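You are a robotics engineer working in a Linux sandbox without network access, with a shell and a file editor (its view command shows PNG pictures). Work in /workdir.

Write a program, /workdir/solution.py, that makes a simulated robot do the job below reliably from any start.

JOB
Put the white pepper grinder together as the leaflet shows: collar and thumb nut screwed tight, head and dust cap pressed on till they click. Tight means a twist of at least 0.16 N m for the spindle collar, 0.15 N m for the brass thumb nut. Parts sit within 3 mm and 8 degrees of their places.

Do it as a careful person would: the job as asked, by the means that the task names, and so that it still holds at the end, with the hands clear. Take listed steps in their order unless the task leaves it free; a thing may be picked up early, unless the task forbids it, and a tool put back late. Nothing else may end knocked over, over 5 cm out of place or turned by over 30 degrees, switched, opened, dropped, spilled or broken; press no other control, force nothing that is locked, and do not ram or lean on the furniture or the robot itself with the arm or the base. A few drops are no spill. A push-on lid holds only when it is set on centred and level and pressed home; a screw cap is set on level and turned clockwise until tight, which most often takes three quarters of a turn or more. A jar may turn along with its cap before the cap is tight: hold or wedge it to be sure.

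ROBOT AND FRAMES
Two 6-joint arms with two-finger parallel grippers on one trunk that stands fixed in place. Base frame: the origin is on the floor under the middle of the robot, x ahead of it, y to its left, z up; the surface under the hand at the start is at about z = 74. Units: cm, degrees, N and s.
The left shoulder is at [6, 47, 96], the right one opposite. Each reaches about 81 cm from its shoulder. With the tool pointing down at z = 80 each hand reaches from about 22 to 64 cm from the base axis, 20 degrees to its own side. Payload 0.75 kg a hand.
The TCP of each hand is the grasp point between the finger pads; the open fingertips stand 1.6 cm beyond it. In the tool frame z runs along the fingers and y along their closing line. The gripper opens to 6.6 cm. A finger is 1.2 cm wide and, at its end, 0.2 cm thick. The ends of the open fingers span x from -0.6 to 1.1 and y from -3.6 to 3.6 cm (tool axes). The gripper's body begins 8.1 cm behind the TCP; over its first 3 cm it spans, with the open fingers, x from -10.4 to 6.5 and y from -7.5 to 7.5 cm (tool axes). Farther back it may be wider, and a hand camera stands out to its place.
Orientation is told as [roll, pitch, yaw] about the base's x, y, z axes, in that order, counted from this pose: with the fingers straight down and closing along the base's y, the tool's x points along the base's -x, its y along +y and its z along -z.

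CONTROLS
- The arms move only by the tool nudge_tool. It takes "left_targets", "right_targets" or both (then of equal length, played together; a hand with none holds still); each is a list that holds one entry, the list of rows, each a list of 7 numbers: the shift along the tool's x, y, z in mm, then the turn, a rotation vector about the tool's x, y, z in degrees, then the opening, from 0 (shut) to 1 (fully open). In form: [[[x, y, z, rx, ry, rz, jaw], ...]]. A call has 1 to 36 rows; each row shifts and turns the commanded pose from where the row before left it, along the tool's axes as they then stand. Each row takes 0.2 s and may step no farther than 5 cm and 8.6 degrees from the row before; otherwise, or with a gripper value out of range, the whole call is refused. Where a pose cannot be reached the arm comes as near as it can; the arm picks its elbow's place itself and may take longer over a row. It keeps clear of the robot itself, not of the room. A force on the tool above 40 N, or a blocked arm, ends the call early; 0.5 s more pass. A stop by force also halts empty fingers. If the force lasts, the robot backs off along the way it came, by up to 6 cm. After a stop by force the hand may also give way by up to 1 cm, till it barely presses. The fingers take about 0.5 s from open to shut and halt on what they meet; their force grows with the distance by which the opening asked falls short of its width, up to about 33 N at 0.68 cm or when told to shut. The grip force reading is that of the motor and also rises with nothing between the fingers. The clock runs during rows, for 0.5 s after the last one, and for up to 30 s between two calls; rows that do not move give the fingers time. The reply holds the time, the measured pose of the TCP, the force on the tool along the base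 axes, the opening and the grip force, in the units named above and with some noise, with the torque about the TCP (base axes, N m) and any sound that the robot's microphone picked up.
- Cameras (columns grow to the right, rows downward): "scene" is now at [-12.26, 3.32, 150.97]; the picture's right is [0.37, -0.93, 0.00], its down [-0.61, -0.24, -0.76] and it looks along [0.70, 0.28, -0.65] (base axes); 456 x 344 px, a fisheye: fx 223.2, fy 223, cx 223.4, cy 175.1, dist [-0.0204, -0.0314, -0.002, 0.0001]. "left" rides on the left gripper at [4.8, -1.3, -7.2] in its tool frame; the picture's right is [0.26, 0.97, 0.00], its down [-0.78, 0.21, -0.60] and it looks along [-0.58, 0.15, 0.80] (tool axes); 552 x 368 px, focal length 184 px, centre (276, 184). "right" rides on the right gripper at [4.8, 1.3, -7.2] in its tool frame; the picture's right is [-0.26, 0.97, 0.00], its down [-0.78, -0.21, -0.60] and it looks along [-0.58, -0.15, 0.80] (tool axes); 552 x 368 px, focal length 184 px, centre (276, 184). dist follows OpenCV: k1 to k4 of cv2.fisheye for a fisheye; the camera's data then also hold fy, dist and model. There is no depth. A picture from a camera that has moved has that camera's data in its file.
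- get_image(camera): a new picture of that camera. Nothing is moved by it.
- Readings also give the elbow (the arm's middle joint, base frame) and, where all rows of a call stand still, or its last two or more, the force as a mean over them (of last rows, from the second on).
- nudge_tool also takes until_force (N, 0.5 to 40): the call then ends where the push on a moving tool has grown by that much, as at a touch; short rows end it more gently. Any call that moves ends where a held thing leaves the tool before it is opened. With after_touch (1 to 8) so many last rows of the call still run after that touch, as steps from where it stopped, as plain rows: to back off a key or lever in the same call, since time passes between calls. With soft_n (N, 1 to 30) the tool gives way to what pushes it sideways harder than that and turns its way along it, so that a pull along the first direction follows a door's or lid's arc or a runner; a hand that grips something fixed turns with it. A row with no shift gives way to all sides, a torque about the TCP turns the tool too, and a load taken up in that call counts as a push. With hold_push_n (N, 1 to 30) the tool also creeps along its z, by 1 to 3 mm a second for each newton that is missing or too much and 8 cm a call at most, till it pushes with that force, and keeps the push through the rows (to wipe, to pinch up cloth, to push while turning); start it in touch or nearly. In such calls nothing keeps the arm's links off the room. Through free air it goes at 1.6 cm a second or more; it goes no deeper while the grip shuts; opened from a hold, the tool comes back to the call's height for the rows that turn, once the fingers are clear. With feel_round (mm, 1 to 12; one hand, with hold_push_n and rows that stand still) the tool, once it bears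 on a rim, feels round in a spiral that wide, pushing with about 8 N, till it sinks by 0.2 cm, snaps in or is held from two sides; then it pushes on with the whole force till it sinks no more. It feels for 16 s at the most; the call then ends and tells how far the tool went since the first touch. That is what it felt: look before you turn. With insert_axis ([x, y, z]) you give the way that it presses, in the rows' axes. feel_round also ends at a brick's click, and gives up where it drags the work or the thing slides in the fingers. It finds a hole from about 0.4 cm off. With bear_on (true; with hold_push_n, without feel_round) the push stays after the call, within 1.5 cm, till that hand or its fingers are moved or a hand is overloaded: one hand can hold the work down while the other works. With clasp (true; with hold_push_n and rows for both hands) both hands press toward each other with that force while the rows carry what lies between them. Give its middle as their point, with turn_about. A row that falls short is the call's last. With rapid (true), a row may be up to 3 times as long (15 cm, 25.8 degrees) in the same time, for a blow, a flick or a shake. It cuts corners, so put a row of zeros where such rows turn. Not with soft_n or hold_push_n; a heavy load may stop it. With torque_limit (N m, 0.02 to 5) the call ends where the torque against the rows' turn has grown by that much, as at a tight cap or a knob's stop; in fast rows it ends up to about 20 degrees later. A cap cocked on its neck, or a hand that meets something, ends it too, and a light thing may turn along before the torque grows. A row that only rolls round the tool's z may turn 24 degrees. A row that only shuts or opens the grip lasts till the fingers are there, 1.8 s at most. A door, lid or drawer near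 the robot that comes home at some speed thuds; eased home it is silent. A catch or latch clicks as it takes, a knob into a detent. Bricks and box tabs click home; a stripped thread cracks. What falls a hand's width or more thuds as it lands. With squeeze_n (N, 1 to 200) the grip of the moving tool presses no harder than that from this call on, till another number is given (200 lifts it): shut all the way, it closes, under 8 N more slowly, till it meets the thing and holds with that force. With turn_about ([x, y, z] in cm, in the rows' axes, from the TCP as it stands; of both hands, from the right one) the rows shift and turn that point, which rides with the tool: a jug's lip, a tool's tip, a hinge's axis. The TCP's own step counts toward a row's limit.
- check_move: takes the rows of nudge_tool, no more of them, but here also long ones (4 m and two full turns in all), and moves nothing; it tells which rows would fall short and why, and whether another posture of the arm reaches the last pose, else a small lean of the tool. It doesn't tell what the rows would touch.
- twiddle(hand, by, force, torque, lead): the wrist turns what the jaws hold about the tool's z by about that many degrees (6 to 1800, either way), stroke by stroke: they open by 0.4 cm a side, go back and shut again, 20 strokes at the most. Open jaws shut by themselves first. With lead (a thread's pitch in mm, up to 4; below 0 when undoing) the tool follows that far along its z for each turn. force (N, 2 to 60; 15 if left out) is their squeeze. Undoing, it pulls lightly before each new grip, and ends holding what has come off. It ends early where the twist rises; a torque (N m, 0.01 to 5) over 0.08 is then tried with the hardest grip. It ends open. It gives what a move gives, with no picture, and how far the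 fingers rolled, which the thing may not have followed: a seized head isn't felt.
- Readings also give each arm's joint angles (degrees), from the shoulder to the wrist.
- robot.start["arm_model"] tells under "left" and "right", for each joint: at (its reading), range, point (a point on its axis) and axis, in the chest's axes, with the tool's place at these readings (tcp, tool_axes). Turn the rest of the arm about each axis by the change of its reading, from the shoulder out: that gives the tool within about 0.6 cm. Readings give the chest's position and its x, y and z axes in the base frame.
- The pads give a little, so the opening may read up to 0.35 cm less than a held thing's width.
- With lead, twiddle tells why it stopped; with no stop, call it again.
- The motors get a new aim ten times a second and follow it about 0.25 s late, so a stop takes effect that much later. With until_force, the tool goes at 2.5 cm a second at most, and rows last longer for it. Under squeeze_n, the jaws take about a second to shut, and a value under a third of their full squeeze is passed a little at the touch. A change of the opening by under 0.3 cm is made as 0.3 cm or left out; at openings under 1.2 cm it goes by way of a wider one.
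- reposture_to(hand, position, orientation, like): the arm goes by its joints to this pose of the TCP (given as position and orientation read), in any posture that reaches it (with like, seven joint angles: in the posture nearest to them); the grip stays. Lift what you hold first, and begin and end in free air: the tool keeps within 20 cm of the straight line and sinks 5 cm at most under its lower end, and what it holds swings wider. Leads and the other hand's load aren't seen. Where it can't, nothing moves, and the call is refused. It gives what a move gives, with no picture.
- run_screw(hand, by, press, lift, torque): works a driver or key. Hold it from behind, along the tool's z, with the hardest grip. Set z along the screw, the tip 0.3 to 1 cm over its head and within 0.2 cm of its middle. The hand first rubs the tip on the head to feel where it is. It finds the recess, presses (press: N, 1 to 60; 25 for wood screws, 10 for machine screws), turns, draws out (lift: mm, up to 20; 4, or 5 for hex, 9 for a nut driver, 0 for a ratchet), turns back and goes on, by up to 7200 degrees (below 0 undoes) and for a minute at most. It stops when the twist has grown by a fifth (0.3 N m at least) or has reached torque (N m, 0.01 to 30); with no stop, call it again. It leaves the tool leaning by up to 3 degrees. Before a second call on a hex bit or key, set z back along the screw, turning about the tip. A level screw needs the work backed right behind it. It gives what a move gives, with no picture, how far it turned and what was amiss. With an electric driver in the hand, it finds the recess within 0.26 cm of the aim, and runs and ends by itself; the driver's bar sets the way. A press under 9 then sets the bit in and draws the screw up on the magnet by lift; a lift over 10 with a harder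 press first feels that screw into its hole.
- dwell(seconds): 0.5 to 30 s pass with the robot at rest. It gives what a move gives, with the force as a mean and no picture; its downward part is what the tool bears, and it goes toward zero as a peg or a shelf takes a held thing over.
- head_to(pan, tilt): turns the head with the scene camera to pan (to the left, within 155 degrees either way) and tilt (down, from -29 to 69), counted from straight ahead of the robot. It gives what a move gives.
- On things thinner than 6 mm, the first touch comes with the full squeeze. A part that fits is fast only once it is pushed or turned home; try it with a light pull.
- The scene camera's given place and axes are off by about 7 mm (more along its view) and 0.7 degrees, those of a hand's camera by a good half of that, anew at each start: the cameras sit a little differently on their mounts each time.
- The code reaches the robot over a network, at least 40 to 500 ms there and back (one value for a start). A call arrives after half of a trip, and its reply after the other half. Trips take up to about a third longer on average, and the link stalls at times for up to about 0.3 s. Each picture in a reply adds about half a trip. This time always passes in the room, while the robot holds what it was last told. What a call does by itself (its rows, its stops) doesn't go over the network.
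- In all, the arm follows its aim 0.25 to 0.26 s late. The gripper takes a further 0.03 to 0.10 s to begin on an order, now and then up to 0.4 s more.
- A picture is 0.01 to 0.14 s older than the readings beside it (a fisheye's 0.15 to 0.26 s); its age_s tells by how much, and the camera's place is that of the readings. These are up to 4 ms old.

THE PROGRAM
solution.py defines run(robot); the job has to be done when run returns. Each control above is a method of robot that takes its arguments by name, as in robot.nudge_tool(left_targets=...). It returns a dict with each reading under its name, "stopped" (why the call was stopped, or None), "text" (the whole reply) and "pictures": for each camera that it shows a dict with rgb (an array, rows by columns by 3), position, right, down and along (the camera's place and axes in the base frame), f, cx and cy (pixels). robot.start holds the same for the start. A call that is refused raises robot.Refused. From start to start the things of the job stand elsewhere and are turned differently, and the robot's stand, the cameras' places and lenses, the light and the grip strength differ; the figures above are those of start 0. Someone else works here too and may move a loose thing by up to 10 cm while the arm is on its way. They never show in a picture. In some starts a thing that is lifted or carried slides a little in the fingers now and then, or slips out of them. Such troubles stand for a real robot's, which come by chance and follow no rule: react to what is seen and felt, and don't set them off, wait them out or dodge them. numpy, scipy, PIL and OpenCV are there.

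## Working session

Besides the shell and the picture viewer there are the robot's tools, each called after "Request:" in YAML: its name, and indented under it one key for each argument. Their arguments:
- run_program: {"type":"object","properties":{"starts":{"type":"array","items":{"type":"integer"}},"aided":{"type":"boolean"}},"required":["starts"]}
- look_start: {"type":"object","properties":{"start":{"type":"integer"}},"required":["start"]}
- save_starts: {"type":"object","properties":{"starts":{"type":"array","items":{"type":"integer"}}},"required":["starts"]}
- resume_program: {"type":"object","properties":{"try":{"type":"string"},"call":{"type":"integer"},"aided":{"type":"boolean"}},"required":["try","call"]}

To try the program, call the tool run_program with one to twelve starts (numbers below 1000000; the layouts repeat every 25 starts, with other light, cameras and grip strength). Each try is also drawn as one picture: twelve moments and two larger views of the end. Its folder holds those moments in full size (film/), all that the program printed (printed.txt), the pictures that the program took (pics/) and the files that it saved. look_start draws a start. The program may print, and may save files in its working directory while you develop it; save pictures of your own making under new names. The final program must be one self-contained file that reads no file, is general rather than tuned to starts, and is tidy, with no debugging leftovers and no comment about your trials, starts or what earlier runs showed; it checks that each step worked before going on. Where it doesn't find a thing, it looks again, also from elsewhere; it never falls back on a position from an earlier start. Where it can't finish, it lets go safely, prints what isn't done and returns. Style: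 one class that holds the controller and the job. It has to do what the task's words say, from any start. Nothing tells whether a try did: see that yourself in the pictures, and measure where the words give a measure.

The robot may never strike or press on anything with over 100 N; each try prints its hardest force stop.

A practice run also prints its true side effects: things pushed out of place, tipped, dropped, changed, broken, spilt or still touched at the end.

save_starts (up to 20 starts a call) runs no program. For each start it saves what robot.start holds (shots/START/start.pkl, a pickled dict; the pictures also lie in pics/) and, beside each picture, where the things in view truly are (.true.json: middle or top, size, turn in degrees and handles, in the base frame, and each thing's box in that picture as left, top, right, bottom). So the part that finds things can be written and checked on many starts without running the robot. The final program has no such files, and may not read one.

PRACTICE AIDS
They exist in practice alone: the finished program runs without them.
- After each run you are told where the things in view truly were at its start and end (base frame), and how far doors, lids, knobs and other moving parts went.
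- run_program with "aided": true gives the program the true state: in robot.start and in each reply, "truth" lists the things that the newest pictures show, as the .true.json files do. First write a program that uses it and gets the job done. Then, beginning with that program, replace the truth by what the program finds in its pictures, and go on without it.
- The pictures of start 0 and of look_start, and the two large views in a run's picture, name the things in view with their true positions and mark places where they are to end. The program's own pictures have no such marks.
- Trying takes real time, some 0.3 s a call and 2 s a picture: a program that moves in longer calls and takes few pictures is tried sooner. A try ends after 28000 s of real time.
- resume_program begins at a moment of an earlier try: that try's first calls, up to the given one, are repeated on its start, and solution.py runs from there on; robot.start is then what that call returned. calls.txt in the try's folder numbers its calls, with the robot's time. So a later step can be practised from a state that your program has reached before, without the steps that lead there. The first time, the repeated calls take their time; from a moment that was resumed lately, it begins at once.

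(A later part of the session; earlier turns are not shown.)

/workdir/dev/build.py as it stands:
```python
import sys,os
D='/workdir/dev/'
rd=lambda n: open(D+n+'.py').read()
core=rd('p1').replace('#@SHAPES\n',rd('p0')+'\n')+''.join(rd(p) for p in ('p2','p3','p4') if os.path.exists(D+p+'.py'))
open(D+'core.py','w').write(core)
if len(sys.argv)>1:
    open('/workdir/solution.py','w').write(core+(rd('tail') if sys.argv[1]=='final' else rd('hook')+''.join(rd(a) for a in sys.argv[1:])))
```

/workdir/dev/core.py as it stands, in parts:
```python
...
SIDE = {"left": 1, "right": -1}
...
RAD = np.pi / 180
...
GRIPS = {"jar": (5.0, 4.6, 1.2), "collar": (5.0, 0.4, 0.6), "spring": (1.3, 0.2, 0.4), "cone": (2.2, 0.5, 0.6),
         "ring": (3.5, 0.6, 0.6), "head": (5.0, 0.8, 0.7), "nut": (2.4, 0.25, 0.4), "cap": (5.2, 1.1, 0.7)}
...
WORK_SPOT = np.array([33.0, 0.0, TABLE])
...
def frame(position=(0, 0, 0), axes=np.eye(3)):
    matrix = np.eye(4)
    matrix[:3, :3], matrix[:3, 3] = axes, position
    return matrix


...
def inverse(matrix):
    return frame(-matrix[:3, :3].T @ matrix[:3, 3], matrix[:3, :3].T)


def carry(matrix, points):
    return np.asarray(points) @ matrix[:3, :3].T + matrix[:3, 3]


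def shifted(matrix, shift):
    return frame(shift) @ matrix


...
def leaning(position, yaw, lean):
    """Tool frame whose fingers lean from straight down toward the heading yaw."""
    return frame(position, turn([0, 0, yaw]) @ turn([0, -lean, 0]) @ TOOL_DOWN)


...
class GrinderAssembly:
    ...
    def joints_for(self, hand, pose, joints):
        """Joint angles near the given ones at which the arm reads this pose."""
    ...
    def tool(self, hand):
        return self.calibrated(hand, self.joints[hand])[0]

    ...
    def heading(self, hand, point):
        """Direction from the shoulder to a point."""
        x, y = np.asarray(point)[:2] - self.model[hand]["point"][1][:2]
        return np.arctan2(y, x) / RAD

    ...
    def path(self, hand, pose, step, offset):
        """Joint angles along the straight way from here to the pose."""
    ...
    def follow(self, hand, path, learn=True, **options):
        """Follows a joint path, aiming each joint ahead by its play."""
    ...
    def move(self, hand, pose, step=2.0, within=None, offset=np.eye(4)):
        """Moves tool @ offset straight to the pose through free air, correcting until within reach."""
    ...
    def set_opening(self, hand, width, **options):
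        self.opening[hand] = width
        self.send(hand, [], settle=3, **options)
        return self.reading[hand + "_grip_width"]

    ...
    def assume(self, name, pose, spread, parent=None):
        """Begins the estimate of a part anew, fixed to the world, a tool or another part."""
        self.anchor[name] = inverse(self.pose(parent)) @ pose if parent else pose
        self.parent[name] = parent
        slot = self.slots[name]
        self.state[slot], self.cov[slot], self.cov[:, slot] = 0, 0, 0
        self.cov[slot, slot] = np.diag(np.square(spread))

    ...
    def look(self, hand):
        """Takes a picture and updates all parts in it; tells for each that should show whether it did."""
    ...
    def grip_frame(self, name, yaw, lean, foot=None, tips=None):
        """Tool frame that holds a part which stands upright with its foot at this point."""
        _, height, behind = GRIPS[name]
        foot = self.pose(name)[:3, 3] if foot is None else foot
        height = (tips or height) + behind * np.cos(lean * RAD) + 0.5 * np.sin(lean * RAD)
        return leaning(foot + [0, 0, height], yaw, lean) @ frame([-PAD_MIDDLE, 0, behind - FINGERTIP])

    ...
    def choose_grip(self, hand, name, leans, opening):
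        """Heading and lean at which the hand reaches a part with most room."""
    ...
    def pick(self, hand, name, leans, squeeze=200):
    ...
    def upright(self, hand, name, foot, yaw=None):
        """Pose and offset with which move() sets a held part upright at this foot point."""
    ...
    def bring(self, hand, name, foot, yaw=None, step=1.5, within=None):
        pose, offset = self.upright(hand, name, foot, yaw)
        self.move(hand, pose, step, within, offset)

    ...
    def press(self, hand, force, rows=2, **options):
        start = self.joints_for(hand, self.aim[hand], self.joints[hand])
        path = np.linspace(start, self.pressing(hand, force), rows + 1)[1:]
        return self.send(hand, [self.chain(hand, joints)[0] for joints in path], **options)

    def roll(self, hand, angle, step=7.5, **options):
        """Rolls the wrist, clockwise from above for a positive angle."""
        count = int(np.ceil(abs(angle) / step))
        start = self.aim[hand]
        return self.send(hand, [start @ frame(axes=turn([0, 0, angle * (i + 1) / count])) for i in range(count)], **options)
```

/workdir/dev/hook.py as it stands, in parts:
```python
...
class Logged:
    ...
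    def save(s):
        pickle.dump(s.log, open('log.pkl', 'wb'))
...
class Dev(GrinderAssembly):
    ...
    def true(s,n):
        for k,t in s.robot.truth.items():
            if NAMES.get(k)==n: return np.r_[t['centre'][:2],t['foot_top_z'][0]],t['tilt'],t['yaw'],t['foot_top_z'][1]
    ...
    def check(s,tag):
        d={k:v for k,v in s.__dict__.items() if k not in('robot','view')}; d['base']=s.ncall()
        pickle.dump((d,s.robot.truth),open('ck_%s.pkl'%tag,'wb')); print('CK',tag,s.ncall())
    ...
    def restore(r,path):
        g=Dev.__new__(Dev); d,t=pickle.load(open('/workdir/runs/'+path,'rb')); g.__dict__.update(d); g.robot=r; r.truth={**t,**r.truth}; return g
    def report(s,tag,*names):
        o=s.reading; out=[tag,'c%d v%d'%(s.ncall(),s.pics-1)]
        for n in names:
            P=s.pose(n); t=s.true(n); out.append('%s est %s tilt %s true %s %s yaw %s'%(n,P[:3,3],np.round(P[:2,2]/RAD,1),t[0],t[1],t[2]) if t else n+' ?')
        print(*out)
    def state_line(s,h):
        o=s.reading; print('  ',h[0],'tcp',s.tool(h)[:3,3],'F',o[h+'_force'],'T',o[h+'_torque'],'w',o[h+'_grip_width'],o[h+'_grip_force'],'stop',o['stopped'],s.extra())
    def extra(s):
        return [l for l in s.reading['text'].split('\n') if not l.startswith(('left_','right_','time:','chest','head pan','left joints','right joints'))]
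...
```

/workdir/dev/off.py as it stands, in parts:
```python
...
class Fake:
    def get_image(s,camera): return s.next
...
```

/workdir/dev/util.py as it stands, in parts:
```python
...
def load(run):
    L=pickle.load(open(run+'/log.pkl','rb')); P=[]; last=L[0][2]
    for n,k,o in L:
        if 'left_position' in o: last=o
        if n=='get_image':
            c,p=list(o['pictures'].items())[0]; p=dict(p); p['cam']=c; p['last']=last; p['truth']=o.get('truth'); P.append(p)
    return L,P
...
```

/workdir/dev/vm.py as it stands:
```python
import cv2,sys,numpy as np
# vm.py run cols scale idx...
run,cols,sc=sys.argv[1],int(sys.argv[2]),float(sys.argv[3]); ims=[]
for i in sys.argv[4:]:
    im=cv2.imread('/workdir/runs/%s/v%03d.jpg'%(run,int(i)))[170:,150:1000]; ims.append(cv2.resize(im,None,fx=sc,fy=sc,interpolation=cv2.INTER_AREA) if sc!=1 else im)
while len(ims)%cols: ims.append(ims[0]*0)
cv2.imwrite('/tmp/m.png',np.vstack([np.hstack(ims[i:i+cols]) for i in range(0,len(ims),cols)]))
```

```bash
cd /workdir && head -20 runs/014_start1/printed.txt; python dev/vm.py 014_start1 2 0.8 24 26 28 29; python - <<'E'
import pickle
L=pickle.load(open('/workdir/runs/014_start1/log.pkl','rb'))
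for i,(n,k,o) in enumerate(L):
    t=[x for x in o.get('truth') or [] if 'jar' in x['name']]
    if n!='get_image': print(75+i,n,o.get('right_position'),o.get('right_force'),o.get('right_torque'),o.get('left_position'),t[0]['foot_top_z'] if t else '')
E
```

```text
   r tcp [30.53 -8.16 83.04] F [-4.0, -2.8, 8.8] T [-0.33, 0.11, -0.11] w 6.6 0.1 stop None []
[ 44.58  41.61 131.02 -31.42 -75.82   1.58]
   r tcp [31.52 -4.28 81.04] F [4.1, 4.8, -10.6] T [-0.37, 0.09, 0.06] w 6.6 0.0 stop None []
   r tcp [32.66 -0.62 80.39] F [5.6, 5.5, -10.9] T [-0.41, 0.12, 0.07] w 6.6 0.1 stop None []
pre c84 v26 jar est [32.9   0.38 74.  ] tilt [ 0. -0.] true [32.9  0.4 74. ] 0 yaw -111.0 collar est [32.79  0.52 84.38] tilt [-0.2 -0.1] true [32.7  0.6 84.4] 0 yaw 61.0
   r tcp [32.66 -0.63 80.43] F [4.4, 4.1, -3.9] T [-0.16, 0.01, 0.01] w 4.88 32.7 stop None []
held c86 v27 jar est [32.86  0.42 74.  ] tilt [ 0. -0.] true [32.8  0.5 74. ] 0 yaw -111.0 collar est [32.8   0.51 84.43] tilt [-0.2 -0.1] true [32.7  0.6 84.4] 0 yaw 61.0
[ 50.82  49.72 113.96 -26.24 -67.67   4.81]
over c88 v28 jar est [32.84  0.41 74.  ] tilt [ 0. -0.] true [32.8  0.5 74.1] 0 yaw -111.0 collar est [32.84  0.36 84.21] tilt [-0.1  0. ] true [32.7  0.6 84.2] 0 yaw -139.0
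   l tcp [32.76  0.75 86.3 ] F [4.2, -7.0, -4.2] T [-0.2, -0.16, -0.03] w 4.86 32.9 stop None []
[ 59.32  41.05  64.55   2.    74.07 160.42]
on c90 v29 collar est [32.81  0.32 83.26] tilt [0.  0.3] true [32.7  0.6 83.2] 1 yaw -139.0
   l tcp [32.74  0.72 85.36] F [0.6, -1.9, 7.4] T [0.34, 0.11, -0.08] w 4.86 32.8 stop None []
CK on 90
J6 126 z 85.21 T 0.11 -0.06 F [-2.6, 3.1, 6.6] c [32.6  0.6 83.1] 1 -174.0 j 1 -111.0 None []
J6 91 z 85.17 T 0.07 -0.1 F [-4.6, 9.7, 4.5] c [32.4  0.7 83.1] 1 152.0 j 1 -111.0 None []
J6 56 z 85.13 T 0.1 -0.08 F [-3.8, 5.0, 5.4] c [32.2  0.7 83. ] 1 116.0 j 1 -111.0 None []
J6 21 z 85.09 T 0.07 -0.07 F [-1.9, -0.5, 5.1] c [32.1  0.8 83. ] 1 81.0 j 1 -111.0 None []
CK s0 101
J6 125 z 85.15 T 0.03 -0.01 F [-0.3, -0.9, 8.6] c [32.5  0.6 83. ] 1 46.0 j 1 -111.0 None []
75 start [27.39, -11.76, 86.29] [-2.0, -2.6, 6.1] [-0.26, 0.19, -0.13] [32.82, 0.34, 86.64] [74.0, 83.7]
76 nudge_tool [31.12, -8.06, 81.98] [-4.0, -2.8, 8.8] [-0.33, 0.11, -0.11] [32.8, 0.35, 86.67] [74.0, 83.7]
78 nudge_tool [32.35, -4.22, 79.77] [-5.0, -5.6, 7.2] [0.29, -0.11, 0.08] [32.76, 0.32, 86.74] [74.0, 83.7]
79 nudge_tool [32.12, -4.24, 79.99] [4.1, 4.8, -10.6] [-0.37, 0.09, 0.06] [32.75, 0.32, 86.76] [74.0, 83.7]
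81 nudge_tool [33.41, -0.63, 79.06] [-4.4, -6.4, 7.0] [0.33, -0.13, 0.15] [32.75, 0.34, 86.81] [74.0, 83.7]
82 nudge_tool [33.5, -0.56, 79.31] [2.8, 5.0, -13.2] [0.31, -0.1, -0.02] [32.75, 0.34, 86.84] [74.0, 83.7]
83 nudge_tool [33.31, -0.61, 79.36] [5.6, 5.5, -10.9] [-0.41, 0.12, 0.07] [32.74, 0.33, 86.86] [74.0, 83.7]
85 nudge_tool [33.29, -0.6, 79.41] [4.4, 4.1, -3.9] [-0.16, 0.01, 0.01] [32.75, 0.32, 86.91] [74.0, 83.7]
87 nudge_tool [33.25, -0.6, 79.51] [3.3, 2.6, -1.7] [-0.24, 0.03, 0.08] [32.55, 0.88, 86.69] [74.1, 83.8]
89 nudge_tool [33.2, -0.59, 79.52] [3.5, 2.2, -3.5] [0.25, -0.08, 0.13] [32.53, 0.84, 85.75] [74.1, 83.9]
91 nudge_tool [33.18, -0.61, 79.42] [2.9, 3.3, -2.3] [-0.07, -0.01, 0.0] [32.51, 0.85, 85.65] [74.0, 83.8]
92 nudge_tool [33.07, -0.56, 79.45] [1.7, 3.6, -2.6] [-0.01, 0.09, -0.06] [32.59, 0.84, 85.6] [74.0, 83.8]
94 nudge_tool [32.9, -0.48, 79.43] [-0.7, 4.0, -2.6] [0.1, 0.12, -0.1] [32.56, 0.79, 85.56] [74.0, 83.8]
96 nudge_tool [32.71, -0.39, 79.44] [0.0, 4.2, -1.4] [-0.03, 0.08, -0.08] [32.4, 0.69, 85.52] [74.0, 83.8]
98 nudge_tool [32.59, -0.34, 79.42] [-0.1, 4.2, -1.3] [-0.05, 0.03, -0.07] [32.22, 0.56, 85.49] [74.0, 83.8]
100 nudge_tool [32.69, -0.34, 79.63] [-0.4, 2.3, -4.2] [-0.45, 0.13, 0.09] [32.31, 0.57, 85.71] [74.2, 84.0]
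101 nudge_tool [32.97, -0.48, 79.63] [-0.6, 0.2, -6.0] [0.06, -0.01, 0.11] [32.35, 0.56, 85.73] [74.2, 84.0]
102 nudge_tool [33.03, -0.47, 79.71] [0.3, 1.2, -5.5] [0.07, -0.03, 0.1] [32.24, 0.48, 85.61] [74.3, 84.0]
103 nudge_tool [33.04, -0.47, 79.72] [0.4, 1.3, -4.9] [0.06, -0.02, 0.1] [32.31, 0.91, 85.72] [74.3, 84.0]
104 nudge_tool [33.06, -0.47, 79.73] [-0.1, -0.3, -5.5] [0.03, 0.0, 0.07] [32.26, 0.76, 85.96] [74.3, 84.1]
105 nudge_tool [33.06, -0.48, 79.74] [0.7, 0.7, -5.7] [0.02, -0.02, 0.13] [32.19, 0.84, 85.64] [74.3, 84.1]
106 nudge_tool [33.07, -0.48, 79.75] [0.7, 1.2, -5.3] [0.02, 0.01, 0.07] [32.32, 0.83, 85.75] [74.3, 84.1]
107 nudge_tool [33.07, -0.49, 79.76] [0.2, 1.5, -5.3] [0.01, -0.01, 0.05] [32.33, 0.81, 85.83] [74.3, 84.1]
108 nudge_tool [33.08, -0.5, 79.76] [0.8, 0.9, -4.5] [0.06, -0.04, 0.08] [32.42, 0.79, 85.81] [74.3, 84.1]
109 nudge_tool [33.05, -0.51, 79.63] [0.7, 2.1, -8.2] [0.29, -0.05, -0.03] [32.39, 0.8, 85.68] [74.2, 84.0]
110 nudge_tool [32.99, -0.52, 79.54] [0.4, 2.2, -6.3] [-0.03, -0.07, -0.01] [32.43, 0.79, 85.55] [74.1, 83.9]
112 nudge_tool [32.92, -0.49, 79.48] [0.0, 2.7, -6.5] [-0.15, 0.04, -0.11] [32.46, 0.73, 85.47] [74.0, 83.8]
114 nudge_tool [32.82, -0.46, 79.46] [-0.3, 2.6, -5.1] [-0.33, 0.1, -0.14] [32.38, 0.68, 85.38] [74.0, 83.8]
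116 nudge_tool [32.72, -0.41, 79.46] [-0.3, 4.1, -5.4] [-0.33, 0.04, -0.08] [32.26, 0.62, 85.34] [74.0, 83.8]
118 nudge_tool [32.73, -0.41, 79.48] [-1.4, 1.3, -4.6] [-0.67, 0.11, 0.01] [32.28, 0.62, 85.37] [74.0, 83.8]
119 nudge_tool [32.97, -0.51, 79.56] [0.4, -0.4, -4.4] [-0.46, 0.09, 0.04] [32.26, 0.59, 85.4] [74.1, 83.9]
120 nudge_tool [33.02, -0.5, 79.66] [0.6, 0.8, -4.6] [-0.3, 0.08, 0.02] [32.38, 0.42, 85.68] [74.2, 84.0]
121 nudge_tool [33.03, -0.5, 79.68] [0.7, 0.6, -4.2] [-0.24, 0.04, 0.08] [32.29, 0.69, 85.3] [74.2, 84.0]
122 nudge_tool [33.04, -0.5, 79.7] [0.9, 0.9, -3.7] [-0.31, 0.03, 0.07] [32.28, 0.73, 85.35] [74.3, 84.1]
123 nudge_tool [33.06, -0.5, 79.73] [0.9, 0.4, -4.1] [-0.26, 0.02, 0.06] [32.27, 0.78, 85.28] [74.3, 84.1]
124 nudge_tool [33.02, -0.45, 79.78] [-0.4, 0.3, -3.9] [-0.37, 0.08, -0.02] [32.36, 0.82, 85.32] [74.3, 84.1]
125 nudge_tool [33.02, -0.47, 79.69] [-0.1, 1.7, -6.8] [0.26, -0.05, -0.02] [32.35, 0.85, 85.25] [74.2, 84.0]
126 nudge_tool [32.91, -0.46, 79.64] [-0.4, 2.5, -6.2] [0.14, -0.06, -0.08] [32.33, 0.86, 85.16] [74.2, 84.0]
128 nudge_tool [32.74, -0.37, 79.6] [-1.1, 3.4, -6.6] [0.01, -0.03, -0.07] [32.28, 0.84, 85.08] [74.2, 84.0]
130 nudge_tool [32.64, -0.34, 79.59] [-1.7, 3.0, -6.0] [-0.07, 0.01, -0.1] [32.2, 0.8, 85.01] [74.1, 84.0]
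132 nudge_tool [32.62, -0.32, 79.58] [-0.4, 3.9, -6.4] [-0.11, 0.02, -0.02] [32.14, 0.7, 84.99] [74.1, 84.0]
134 nudge_tool [32.76, -0.31, 79.81] [-1.2, 0.3, -2.2] [-0.49, 0.11, 0.13] [32.29, 0.66, 85.21] [74.4, 84.2]
135 nudge_tool [32.99, -0.45, 79.82] [-0.2, -0.4, -4.7] [0.17, -0.11, 0.14] [32.35, 0.63, 85.27] [74.4, 84.2]
136 nudge_tool [33.04, -0.45, 79.85] [0.9, 0.8, -4.3] [0.12, -0.08, 0.13] [32.2, 0.66, 84.98] [74.4, 84.2]
137 nudge_tool [33.06, -0.44, 79.87] [-0.6, -0.2, -4.6] [0.09, -0.08, 0.11] [32.28, 1.2, 85.6] [74.4, 84.2]
138 nudge_tool [33.07, -0.44, 79.88] [0.1, 0.0, -4.9] [0.14, -0.11, 0.12] [32.6, 0.96, 85.46] [74.4, 84.2]
139 nudge_tool [33.08, -0.44, 79.89] [-0.1, 0.2, -4.1] [0.08, -0.05, 0.07] [32.51, 0.97, 85.47] [74.4, 84.3]
140 nudge_tool [33.09, -0.45, 79.89] [0.8, 0.0, -4.1] [0.08, -0.07, 0.1] [32.39, 0.93, 85.51] [74.4, 84.3]
141 nudge_tool [33.1, -0.45, 79.9] [0.0, 0.5, -4.1] [0.06, -0.05, 0.07] [32.42, 0.88, 85.77] [74.5, 84.3]
142 nudge_tool [33.1, -0.45, 79.9] [-0.1, -0.6, -4.7] [0.11, -0.1, 0.09] [32.45, 0.87, 85.77] [74.5, 84.3]
143 nudge_tool [33.08, -0.49, 79.76] [0.0, 1.6, -7.1] [0.31, -0.1, -0.02] [32.43, 0.89, 85.63] [74.3, 84.1]
144 nudge_tool [32.94, -0.45, 79.68] [-0.7, 2.5, -6.9] [-0.09, 0.13, -0.06] [32.46, 0.9, 85.5] [74.2, 84.0]
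146 nudge_tool [32.85, -0.4, 79.67] [-1.6, 2.8, -5.2] [-0.01, 0.24, -0.06] [32.44, 0.85, 85.45] [74.2, 84.0]
148 nudge_tool [32.74, -0.37, 79.6] [-1.7, 3.3, -5.9] [-0.14, 0.12, -0.1] [32.36, 0.76, 85.34] [74.1, 83.9]
150 nudge_tool [32.68, -0.33, 79.61] [-1.5, 4.0, -5.2] [-0.32, 0.16, -0.12] [32.22, 0.68, 85.31] [74.1, 84.0]
152 nudge_tool [32.7, -0.29, 79.82] [-1.7, 1.0, -3.0] [-0.32, 0.12, 0.05] [32.26, 0.69, 85.58] [74.4, 84.2]
153 nudge_tool [32.99, -0.43, 79.85] [-1.0, -0.4, -3.5] [0.12, -0.08, 0.13] [32.25, 0.67, 85.6] [74.4, 84.2]
154 nudge_tool [33.04, -0.44, 79.89] [0.0, 1.1, -4.2] [0.11, -0.01, 0.08] [32.31, 0.54, 85.51] [74.4, 84.2]
155 nudge_tool [33.06, -0.44, 79.9] [0.2, 0.1, -3.8] [0.08, -0.01, 0.09] [32.47, 0.87, 85.43] [74.5, 84.2]
156 nudge_tool [33.07, -0.44, 79.91] [0.3, 0.2, -3.5] [0.05, 0.01, 0.08] [32.46, 0.89, 85.41] [74.5, 84.3]
157 nudge_tool [33.08, -0.44, 79.92] [-0.4, 0.7, -5.1] [0.08, 0.0, 0.09] [32.43, 0.86, 85.4] [74.5, 84.3]
158 nudge_tool [33.07, -0.43, 79.94] [0.2, 0.0, -4.1] [-0.1, 0.1, 0.01] [32.44, 0.88, 85.42] [74.5, 84.3]
159 nudge_tool [33.05, -0.43, 79.83] [-0.2, 2.0, -5.2] [0.34, -0.02, -0.09] [32.42, 0.89, 85.27] [74.4, 84.2]
160 nudge_tool [32.87, -0.4, 79.72] [-0.7, 2.7, -4.8] [-0.02, 0.16, -0.1] [32.37, 0.92, 85.15] [74.3, 84.1]
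162 nudge_tool [32.74, -0.36, 79.59] [-1.7, 3.7, -4.7] [-0.29, 0.33, -0.14] [32.3, 0.87, 84.96] [74.1, 83.9]
164 nudge_tool [32.69, -0.33, 79.61] [-1.0, 3.6, -5.0] [-0.14, 0.18, -0.12] [32.28, 0.82, 84.97] [74.2, 84.0]
166 nudge_tool [32.63, -0.28, 79.61] [-1.0, 3.1, -6.0] [-0.26, 0.1, -0.14] [32.16, 0.73, 84.92] [74.2, 84.0]
168 nudge_tool [32.68, -0.32, 79.61] [-0.6, 3.8, -4.6] [-0.48, 0.2, -0.05] [32.21, 0.7, 84.93] [74.2, 84.0]
169 nudge_tool [32.99, -0.47, 79.7] [0.6, 1.6, -3.8] [-0.42, 0.09, 0.03] [32.11, 0.78, 84.81] [74.2, 84.0]
170 nudge_tool [33.05, -0.46, 79.75] [0.4, 1.0, -3.7] [-0.31, 0.05, 0.04] [32.15, 0.68, 84.99] [74.3, 84.1]
171 nudge_tool [33.06, -0.46, 79.76] [0.5, 1.5, -3.5] [-0.32, 0.06, 0.02] [32.23, 0.99, 85.03] [74.3, 84.1]
172 nudge_tool [33.07, -0.46, 79.78] [0.6, 0.6, -4.0] [-0.27, 0.1, 0.08] [32.35, 0.76, 85.07] [74.4, 84.1]
173 nudge_tool [33.08, -0.46, 79.79] [0.5, 0.8, -3.8] [-0.26, 0.03, 0.07] [32.34, 0.97, 85.11] [74.4, 84.2]
174 nudge_tool [33.09, -0.46, 79.83] [-0.6, -0.2, -3.3] [-0.21, 0.06, 0.06] [32.32, 0.98, 85.18] [74.4, 84.2]
175 nudge_tool [33.09, -0.46, 79.83] [-0.3, 0.8, -4.6] [-0.13, 0.02, 0.07] [32.39, 0.96, 85.2] [74.4, 84.2]
176 nudge_tool [33.06, -0.48, 79.76] [1.1, 1.4, -5.9] [0.3, -0.09, 0.01] [32.39, 0.96, 85.12] [74.3, 84.1]
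177 nudge_tool [32.95, -0.47, 79.62] [0.5, -0.7, -1.8] [0.51, -0.14, 0.24] [32.42, 1.08, 84.89] [74.2, 84.0]
```

View /tmp/m.png

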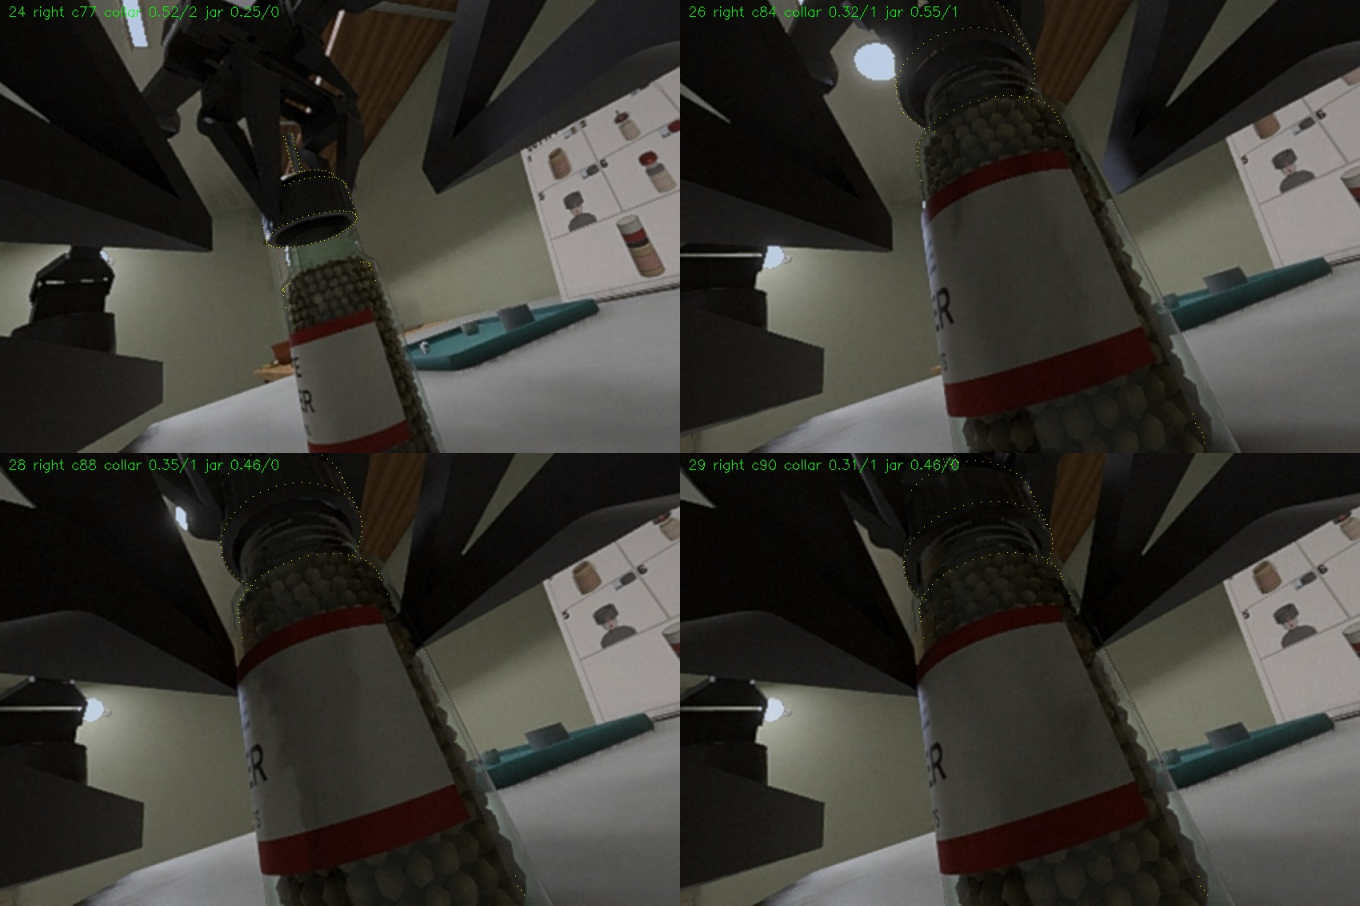

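View /workdir/runs/014_start1/film.png

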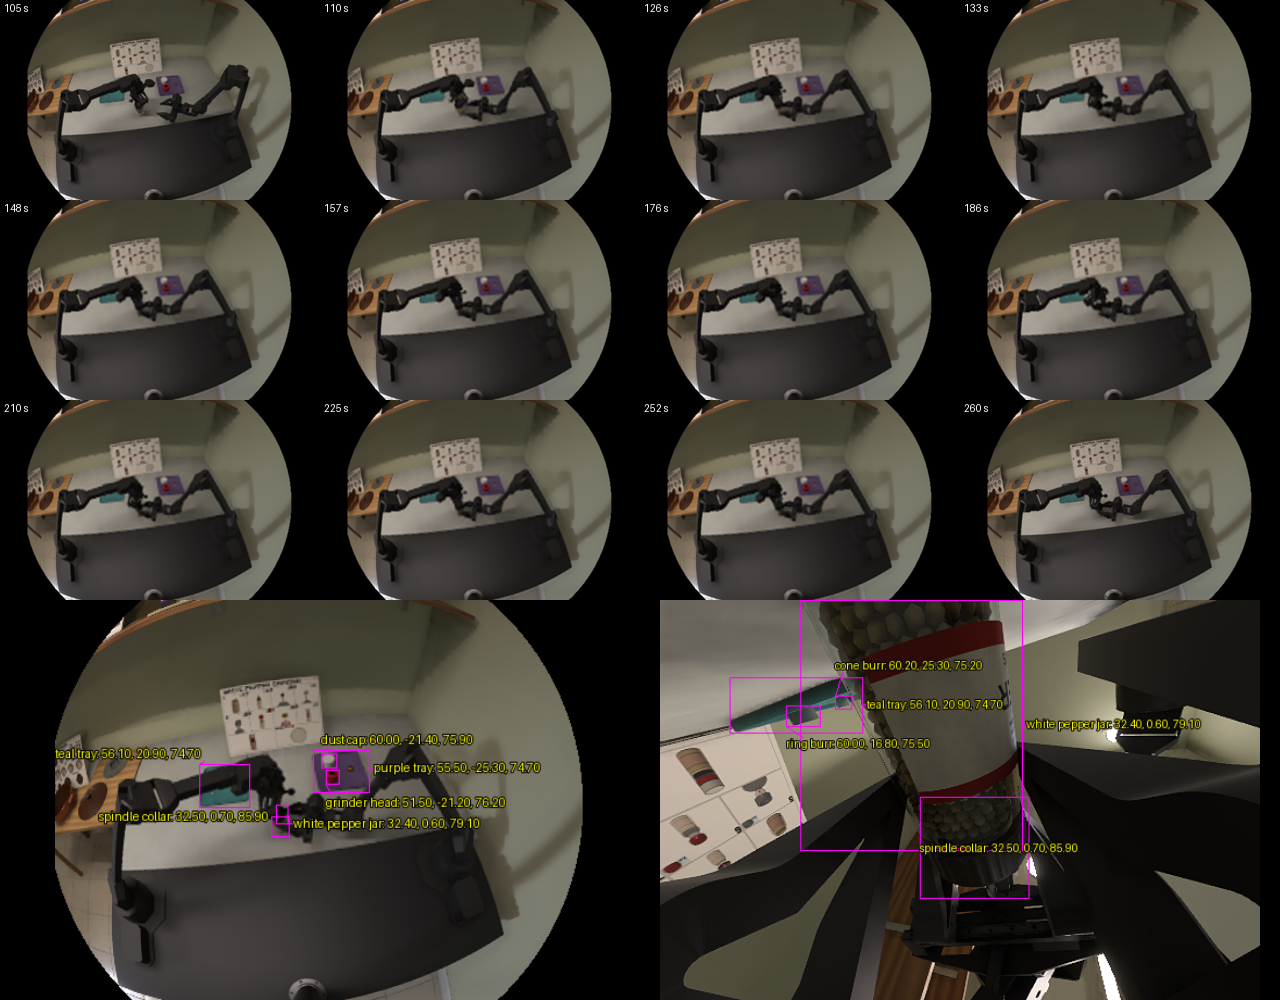

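```bash
cd /workdir && cat > dev/x6.py <<'E'
def run(robot):
    r = Logged(robot); g = Dev.restore(r,'014_start1/ck_s4.pkl'); h='left'; k='right'
    try:
        g.press(k,5); g.state_line(k)
        g.roll(h,g.joints[h][5]-160); T=g.tool(h); r.get_image(camera='right'); c=g.true('collar')[0]
        g.move(h,frame(c+[0,0,2.0],T[:3,:3])@frame([-.1,0,0]),.4,within=.1); g.press(h,0)
        g.set_opening(h,0); g.press(h,5)
        for i in range(22):
            st=g.roll(h,3,step=3); o=g.reading; r.get_image(camera='right'); c=g.true('collar'); j=g.true('jar')
            lag=g.joints[h][5]-g.joints_for(h,g.aim[h],g.joints[h])[5]
            print('J6 %.1f lag %.2f'%(g.joints[h][5],lag),'T',o[h+'_torque'][2],o[k+'_torque'][2],'c',c[0][2],c[2],'j',j[0][2],j[2],st,g.extra())
            if st: return
    finally: r.save()
E
python dev/build.py x6
```

```text
(no output)
```

Request:
resume_program:
  try: "014_start1"
  call: 169
  aided: true

```text
start 1: the program ran to its end; ended at 288 s after 54 calls; force stops 0; side effects: grinder jar is still touched; grinder collar is still touched; picture: runs/015_start1/film.png
truly, at the start (base frame, cm): white pepper jar middle [52.8, 5.3, 78.8], turned -92.0 degrees; coil spring middle [52.2, 25.5, 74.9], turned 89.0 degrees; cone burr middle [60.2, 25.3, 75.2], turned 89.0 degrees; ring burr middle [60.0, 16.8, 75.5], turned 89.0 degrees; spindle collar middle [52.0, 17.0, 77.7], turned 89.0 degrees; grinder head middle [51.5, -21.2, 76.2], turned 89.0 degrees; brass thumb nut middle [55.4, -29.8, 75.1], turned 89.0 degrees; dust cap middle [60.0, -21.4, 75.9], turned 89.0 degrees; purple tray middle [55.5, -25.3, 74.7], turned -91.0 degrees
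truly, at the end (base frame, cm): white pepper jar middle [32.4, 0.5, 78.9], turned -120.0 degrees; cone burr middle [60.2, 25.3, 75.2], turned 89.0 degrees; ring burr middle [60.0, 16.8, 75.5], turned 89.0 degrees; spindle collar middle [32.4, 0.5, 85.7], turned -148.0 degrees; grinder head middle [51.5, -21.2, 76.2], turned 89.0 degrees; brass thumb nut middle [55.4, -29.8, 75.1], turned 89.0 degrees; dust cap middle [60.0, -21.4, 75.9], turned 89.0 degrees; teal tray middle [56.1, 20.9, 74.7], turned -91.0 degrees; purple tray middle [55.5, -25.3, 74.7], turned -91.0 degrees
   r tcp [32.41 -0.57 80.45] F [-1.4, -4.0, 13.9] T [0.45, -0.06, -0.1] w 4.88 32.5 stop None []
J6 157.5 lag 0.73 T 0.22 -0.13 c 82.4 -123.0 j 74.0 -112.0 None []
J6 154.5 lag 0.77 T 0.18 -0.15 c 82.4 -126.0 j 74.0 -112.0 None []
J6 151.8 lag 1.04 T 0.18 -0.18 c 82.4 -128.0 j 74.0 -112.0 None []
J6 149.0 lag 1.22 T 0.26 -0.24 c 82.4 -131.0 j 74.0 -112.0 None []
J6 146.0 lag 1.28 T 0.31 -0.25 c 82.3 -134.0 j 74.0 -112.0 None []
J6 143.3 lag 1.62 T 0.36 -0.3 c 82.3 -137.0 j 74.0 -112.0 None []
J6 140.1 lag 1.35 T 0.34 -0.17 c 82.3 -140.0 j 74.0 -112.0 None []
J6 137.3 lag 1.53 T 0.33 -0.23 c 82.3 -140.0 j 74.0 -112.0 None []
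J6 135.3 lag 2.55 T 0.55 -0.38 c 82.3 -140.0 j 74.0 -112.0 None []
J6 132.4 lag 2.67 T 0.69 -0.48 c 82.3 -140.0 j 74.0 -112.0 None []
J6 129.1 lag 2.42 T 0.63 -0.38 c 82.3 -143.0 j 74.0 -115.0 None []
J6 126.3 lag 2.59 T 0.68 -0.4 c 82.3 -146.0 j 74.0 -118.0 None []
J6 124.2 lag 3.48 T 0.92 -0.52 c 82.3 -147.0 j 74.0 -119.0 None []
J6 120.7 lag 2.94 T 0.7 -0.54 c 82.3 -148.0 j 74.0 -120.0 None []
J6 117.2 lag 2.48 T 0.61 -0.47 c 82.3 -148.0 j 74.0 -120.0 None []
J6 113.2 lag 1.49 T 0.43 -0.44 c 82.3 -148.0 j 74.0 -120.0 None []
J6 110.3 lag 1.58 T 0.44 -0.37 c 82.3 -147.0 j 74.0 -120.0 None []
J6 106.8 lag 1.06 T 0.32 -0.36 c 82.3 -147.0 j 74.0 -119.0 None []
J6 104.6 lag 1.86 T 0.51 -0.45 c 82.3 -147.0 j 74.0 -119.0 None []
J6 102.0 lag 2.33 T 0.62 -0.39 c 82.3 -147.0 j 74.0 -119.0 None []
J6 99.5 lag 2.76 T 0.75 -0.56 c 82.3 -147.0 j 74.0 -120.0 None []
J6 95.7 lag 1.96 T 0.64 -0.55 c 82.3 -148.0 j 74.0 -120.0 None []
```

```bash
cd /workdir
cat > dev/x7.py <<'E'
def watch(g,k):
    C=g.pose('collar')[:3,3]
    g.move(k,leaning(C+[0,0,4.5]-10*np.array([np.cos(75*RAD),-SIDE[k]*np.sin(75*RAD),0]),-75*SIDE[k],60),1.5)
def hover(g,h,k,name,z,n=3):
    for i in range(n):
        g.bring(h,name,carry(g.pose('collar'),[0,0,z]),g.heading(h,WORK_SPOT),within=.07,step=.5); g.look(k); g.look(h)
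        d=carry(inverse(g.pose('collar')),g.pose(name)[:3,3]); print('off',d,'true',g.true(name)[0]-g.true('collar')[0],g.true(name)[1])
        if np.hypot(*d[:2])<.06: break
def down(g,h,k,name,z,step=.25):
    pose,off=g.upright(h,name,carry(g.pose('collar'),[0,0,z])); g.follow(h,g.path(h,pose,step,off),learn=False)
    d=carry(inverse(g.pose('collar')),g.pose(name)[:3,3]); g.look(k); print('down',z,d,'true',g.true(name)[0]-g.true('collar')[0],g.true(name)[1],g.true('collar')[:2],g.reading[h+'_force'],g.extra())
def fetch(g,h,k,name,leans):
    yaw,lean=g.choose_grip(h,name,leans,GRIPS[name][0]+2)
    g.move(h,shifted(g.grip_frame(name,yaw,lean),[0,0,12]))
    print(name,yaw,lean,g.pick(h,name,leans))
    foot=g.pose(name)[:3,3]; g.bring(h,name,foot+[0,0,3],step=.6); g.look(h); g.report('lift',name)
    g.bring(h,name,np.r_[foot[:2]*.8,84]); g.bring(h,name,np.r_[39,8*SIDE[h],91],g.heading(h,[39,8*SIDE[h]])); g.look(h)
    g.bring(h,name,carry(g.pose('collar'),[0,0,8.5]),g.heading(h,WORK_SPOT)); g.look(k); g.look(h); g.report('over',name,'collar')
def let_go(g,h,k,name):
    g.press(h,0); P=g.pose(name); g.set_opening(h,min(6.6,GRIPS[name][0]+2)); g.look(k); print('open true',g.true(name)[0]-g.true('collar')[0],g.true(name)[1],g.extra())
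    g.assume(name,g.pose('collar')@frame([0,0,(g.true(name)[0]-g.true('collar')[0])[2]]),[.1,.1,.1,2,2,0],'collar')
    g.move(h,shifted(g.tool(h),[0,0,6]),.7); g.look(h); g.look(k); g.report('left',name,'collar'); g.move(h,leaning([40,18*SIDE[h],93],-30*SIDE[h],15))
def run(robot):
    r = Logged(robot); g = Dev.restore(r,'014_start1/ck_s4.pkl'); h='left'; k='right'
    try:
        g.press(k,5)
        g.roll(h,g.joints[h][5]-160); T=g.tool(h); r.get_image(camera='right'); c=g.true('collar')[0]
        g.move(h,frame(c+[0,0,2.0],T[:3,:3])@frame([-.1,0,0]),.4,within=.1); g.press(h,0)
        g.set_opening(h,0); g.press(h,5)
        for i in range(3): g.roll(h,9,step=3)
        g.press(h,0); g.set_opening(h,6.6); g.press(k,0); g.set_opening(k,6.6)
        r.get_image(camera='right'); c=g.true('collar')[0]
        g.assume('collar',frame(c),[.2,.2,.1,.2,.2,0]); g.assume('jar',frame(c-[0,0,8.25]),[.03,.03,.03,.1,.1,0],'collar'); g.look(h)
        g.move(k,shifted(g.tool(k)@frame([0,0,-7]),[0,0,1.5]),.7); g.look(k); watch(g,k); g.look(k)
        g.move(h,shifted(g.tool(h),[0,0,6]),.7); g.look(h); g.move(h,leaning([40,18,93],-30,15)); g.look(k); g.report('free','collar','jar'); g.check('tight')
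        fetch(g,h,k,'spring',(25,20,30)); hover(g,h,k,'spring',7.1)
        for z in (6.0,4.5,3.2): down(g,h,k,'spring',z)
        let_go(g,h,k,'spring'); g.check('spring')
        fetch(g,h,k,'cone',(25,20,30)); g.check('overcone'); hover(g,h,k,'cone',7.1)
        for z in (6.6,6.2,5.8): down(g,h,k,'cone',z)
        g.check('cone1')
    finally: r.save()
E
python dev/build.py x7
```

```text
(no output)
```

Request:
resume_program:
  try: "014_start1"
  call: 169
  aided: true

```text
start 1: the program ran to its end; ended at 385 s after 98 calls; force stops 0; side effects: grinder collar is still touched; picture: runs/016_start1/film.png
truly, at the start (base frame, cm): white pepper jar middle [52.8, 5.3, 78.8], turned -92.0 degrees; coil spring middle [52.2, 25.5, 74.9], turned 89.0 degrees; cone burr middle [60.2, 25.3, 75.2], turned 89.0 degrees; ring burr middle [60.0, 16.8, 75.5], turned 89.0 degrees; spindle collar middle [52.0, 17.0, 77.7], turned 89.0 degrees; grinder head middle [51.5, -21.2, 76.2], turned 89.0 degrees; brass thumb nut middle [55.4, -29.8, 75.1], turned 89.0 degrees; dust cap middle [60.0, -21.4, 75.9], turned 89.0 degrees; purple tray middle [55.5, -25.3, 74.7], turned -91.0 degrees
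truly, at the end (base frame, cm): white pepper jar middle [32.4, 0.5, 78.9], turned -112.0 degrees; coil spring middle [32.5, 0.5, 86.0], turned 52.0 degrees; cone burr middle [55.1, 24.9, 75.2], turned 102.0 degrees; ring burr middle [60.0, 16.8, 75.5], turned 89.0 degrees; spindle collar middle [32.5, 0.5, 85.7], turned -140.0 degrees; dust cap middle [60.0, -21.4, 75.9], turned 89.0 degrees; purple tray middle [55.5, -25.3, 74.7], turned -91.0 degrees; teal tray middle [56.1, 20.9, 74.7], turned -91.0 degrees
free c196 v34 collar est [32.53  0.44 82.33] tilt [-0.1 -0. ] true [32.4  0.5 82.3] 0 yaw -140.0 jar est [32.54  0.44 74.08] tilt [-0.1 -0. ] true [32.4  0.5 74. ] 0 yaw -112.0
CK tight 196
spring -24.901159653026536 25 1.1
lift c206 v38 spring est [51.92 25.46 77.49] tilt [ 0.3 -0.2] true [51.9 25.5 77.5] 1 yaw 88.0
over c212 v41 spring est [32.62  0.67 90.75] tilt [ 0.1 -0.7] true [32.6  0.8 90.8] 0 yaw 52.0 collar est [32.49  0.46 82.32] tilt [-0. -0.] true [32.4  0.5 82.3] 0 yaw -140.0
off [ 0.07 -0.33  7.2 ] true [ 0.1 -0.3  7.2] 1
off [ 0.   -0.    7.18] true [0.  0.  7.2] 0
down 6.0 [-0.18  0.06  6.05] true [-0.1  0.   6.1] 0 (array([32.4,  0.6, 82.3]), 0) [1.4, -2.1, 3.7] []
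down 4.5 [-0.08  0.05  4.44] true [0.  0.1 4.5] 0 (array([32.4,  0.5, 82.3]), 0) [0.9, -2.1, 3.5] []
down 3.2 [-0.14  0.09  3.16] true [-0.1  0.   3.2] 0 (array([32.4,  0.6, 82.3]), 0) [-0.5, -1.7, 4.7] []
open true [0.  0.1 3.1] 0 []
left c235 v51 spring est [32.54  0.47 85.4 ] tilt [ 1.8 -0.2] true [32.4  0.6 85.4] 0 yaw 52.0 collar est [32.49  0.48 82.31] tilt [ 0.  -0.1] true [32.4  0.5 82.3] 0 yaw -140.0
CK spring 236
cone -21.788387484558967 25 0.0
lift c246 v55 cone est [60.15 25.37 77.11] tilt [ 0.4 -0.3] true [55.1 24.9 74.4] 0 yaw 102.0
over c252 v58 cone est [32.5   0.8  90.89] tilt [-0.2 -0.3] true [55.1 24.9 74.4] 0 yaw 102.0 collar est [32.47  0.48 82.31] tilt [ 0.  -0.1] true [32.4  0.5 82.3] 0 yaw -140.0
CK overcone 252
off [-0.07  0.02  7.11] true [22.7 24.4 -7.9] 0
off [-0.04  0.01  7.06] true [22.7 24.4 -7.9] 0
down 6.6 [0.1  0.06 6.61] true [22.7 24.4 -7.9] 0 (array([32.4,  0.5, 82.3]), 0) [-0.9, -0.2, 4.0] []
down 6.2 [ 0.   -0.1   6.25] true [22.7 24.4 -7.9] 0 (array([32.4,  0.5, 82.3]), 0) [1.8, -0.6, 3.6] []
down 5.8 [-0.01 -0.14  6.14] true [22.6 24.4 -7.9] 0 (array([32.5,  0.5, 82.3]), 0) [2.4, -1.9, 7.9] []
CK cone1 267
```

```bash
cd /workdir && python dev/vm.py 016_start1 2 0.8 37 44 45 48 50 52; python - <<'E'
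import pickle
L=pickle.load(open('/workdir/runs/016_start1/log.pkl','rb'))
for i,(n,k,o) in enumerate(L):
    t=[x for x in o.get('truth') or [] if 'cone' in x['name']]
    if t and i>55 and i<80: print(169+i,n,k.get('camera'),o.get('time'),o.get('left_position'),t[0]['centre'])
E
```

```text
225 get_image right None None [60.2, 25.3, 75.2]
226 nudge_tool None 328.7 [32.3, 0.93, 89.04] [60.2, 25.3, 75.2]
227 get_image right None None [60.2, 25.3, 75.2]
228 nudge_tool None 331.4 [32.27, 0.95, 87.76] [60.2, 25.3, 75.2]
229 get_image right None None [60.2, 25.3, 75.2]
230 nudge_tool None 333.4 [32.24, 0.98, 87.68] [60.2, 25.3, 75.2]
231 nudge_tool None 334.8 [32.21, 0.97, 87.69] [60.2, 25.3, 75.2]
232 get_image right None None [60.2, 25.3, 75.2]
233 nudge_tool None 338.4 [32.02, 1.13, 93.7] [60.2, 25.3, 75.2]
234 get_image left None None [60.2, 25.3, 75.2]
235 get_image right None None [60.2, 25.3, 75.2]
236 nudge_tool None 342.8 [39.9, 18.16, 93.47] [60.2, 25.3, 75.2]
237 nudge_tool None 346.5 [60.12, 25.45, 88.59] [60.2, 25.3, 75.2]
238 nudge_tool None 348.5 [60.02, 25.54, 83.65] [60.2, 25.3, 75.2]
239 get_image left None None [60.2, 25.3, 75.2]
240 nudge_tool None 350.9 [60.05, 25.67, 79.35] [55.1, 24.9, 75.2]
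241 get_image left None None [55.1, 24.9, 75.2]
242 nudge_tool None 353.8 [60.12, 25.58, 76.84] [55.1, 24.9, 75.2]
243 get_image left None None [55.1, 24.9, 75.2]
244 nudge_tool None 355.5 [60.22, 25.56, 76.81] [55.1, 24.9, 75.2]
245 nudge_tool None 357.7 [60.21, 25.64, 79.48] [55.1, 24.9, 75.2]
246 get_image left None None [55.1, 24.9, 75.2]
247 nudge_tool None 361.2 [48.0, 20.62, 86.42] [55.1, 24.9, 75.2]
248 nudge_tool None 364.6 [38.87, 8.5, 93.78] [55.1, 24.9, 75.2]
```

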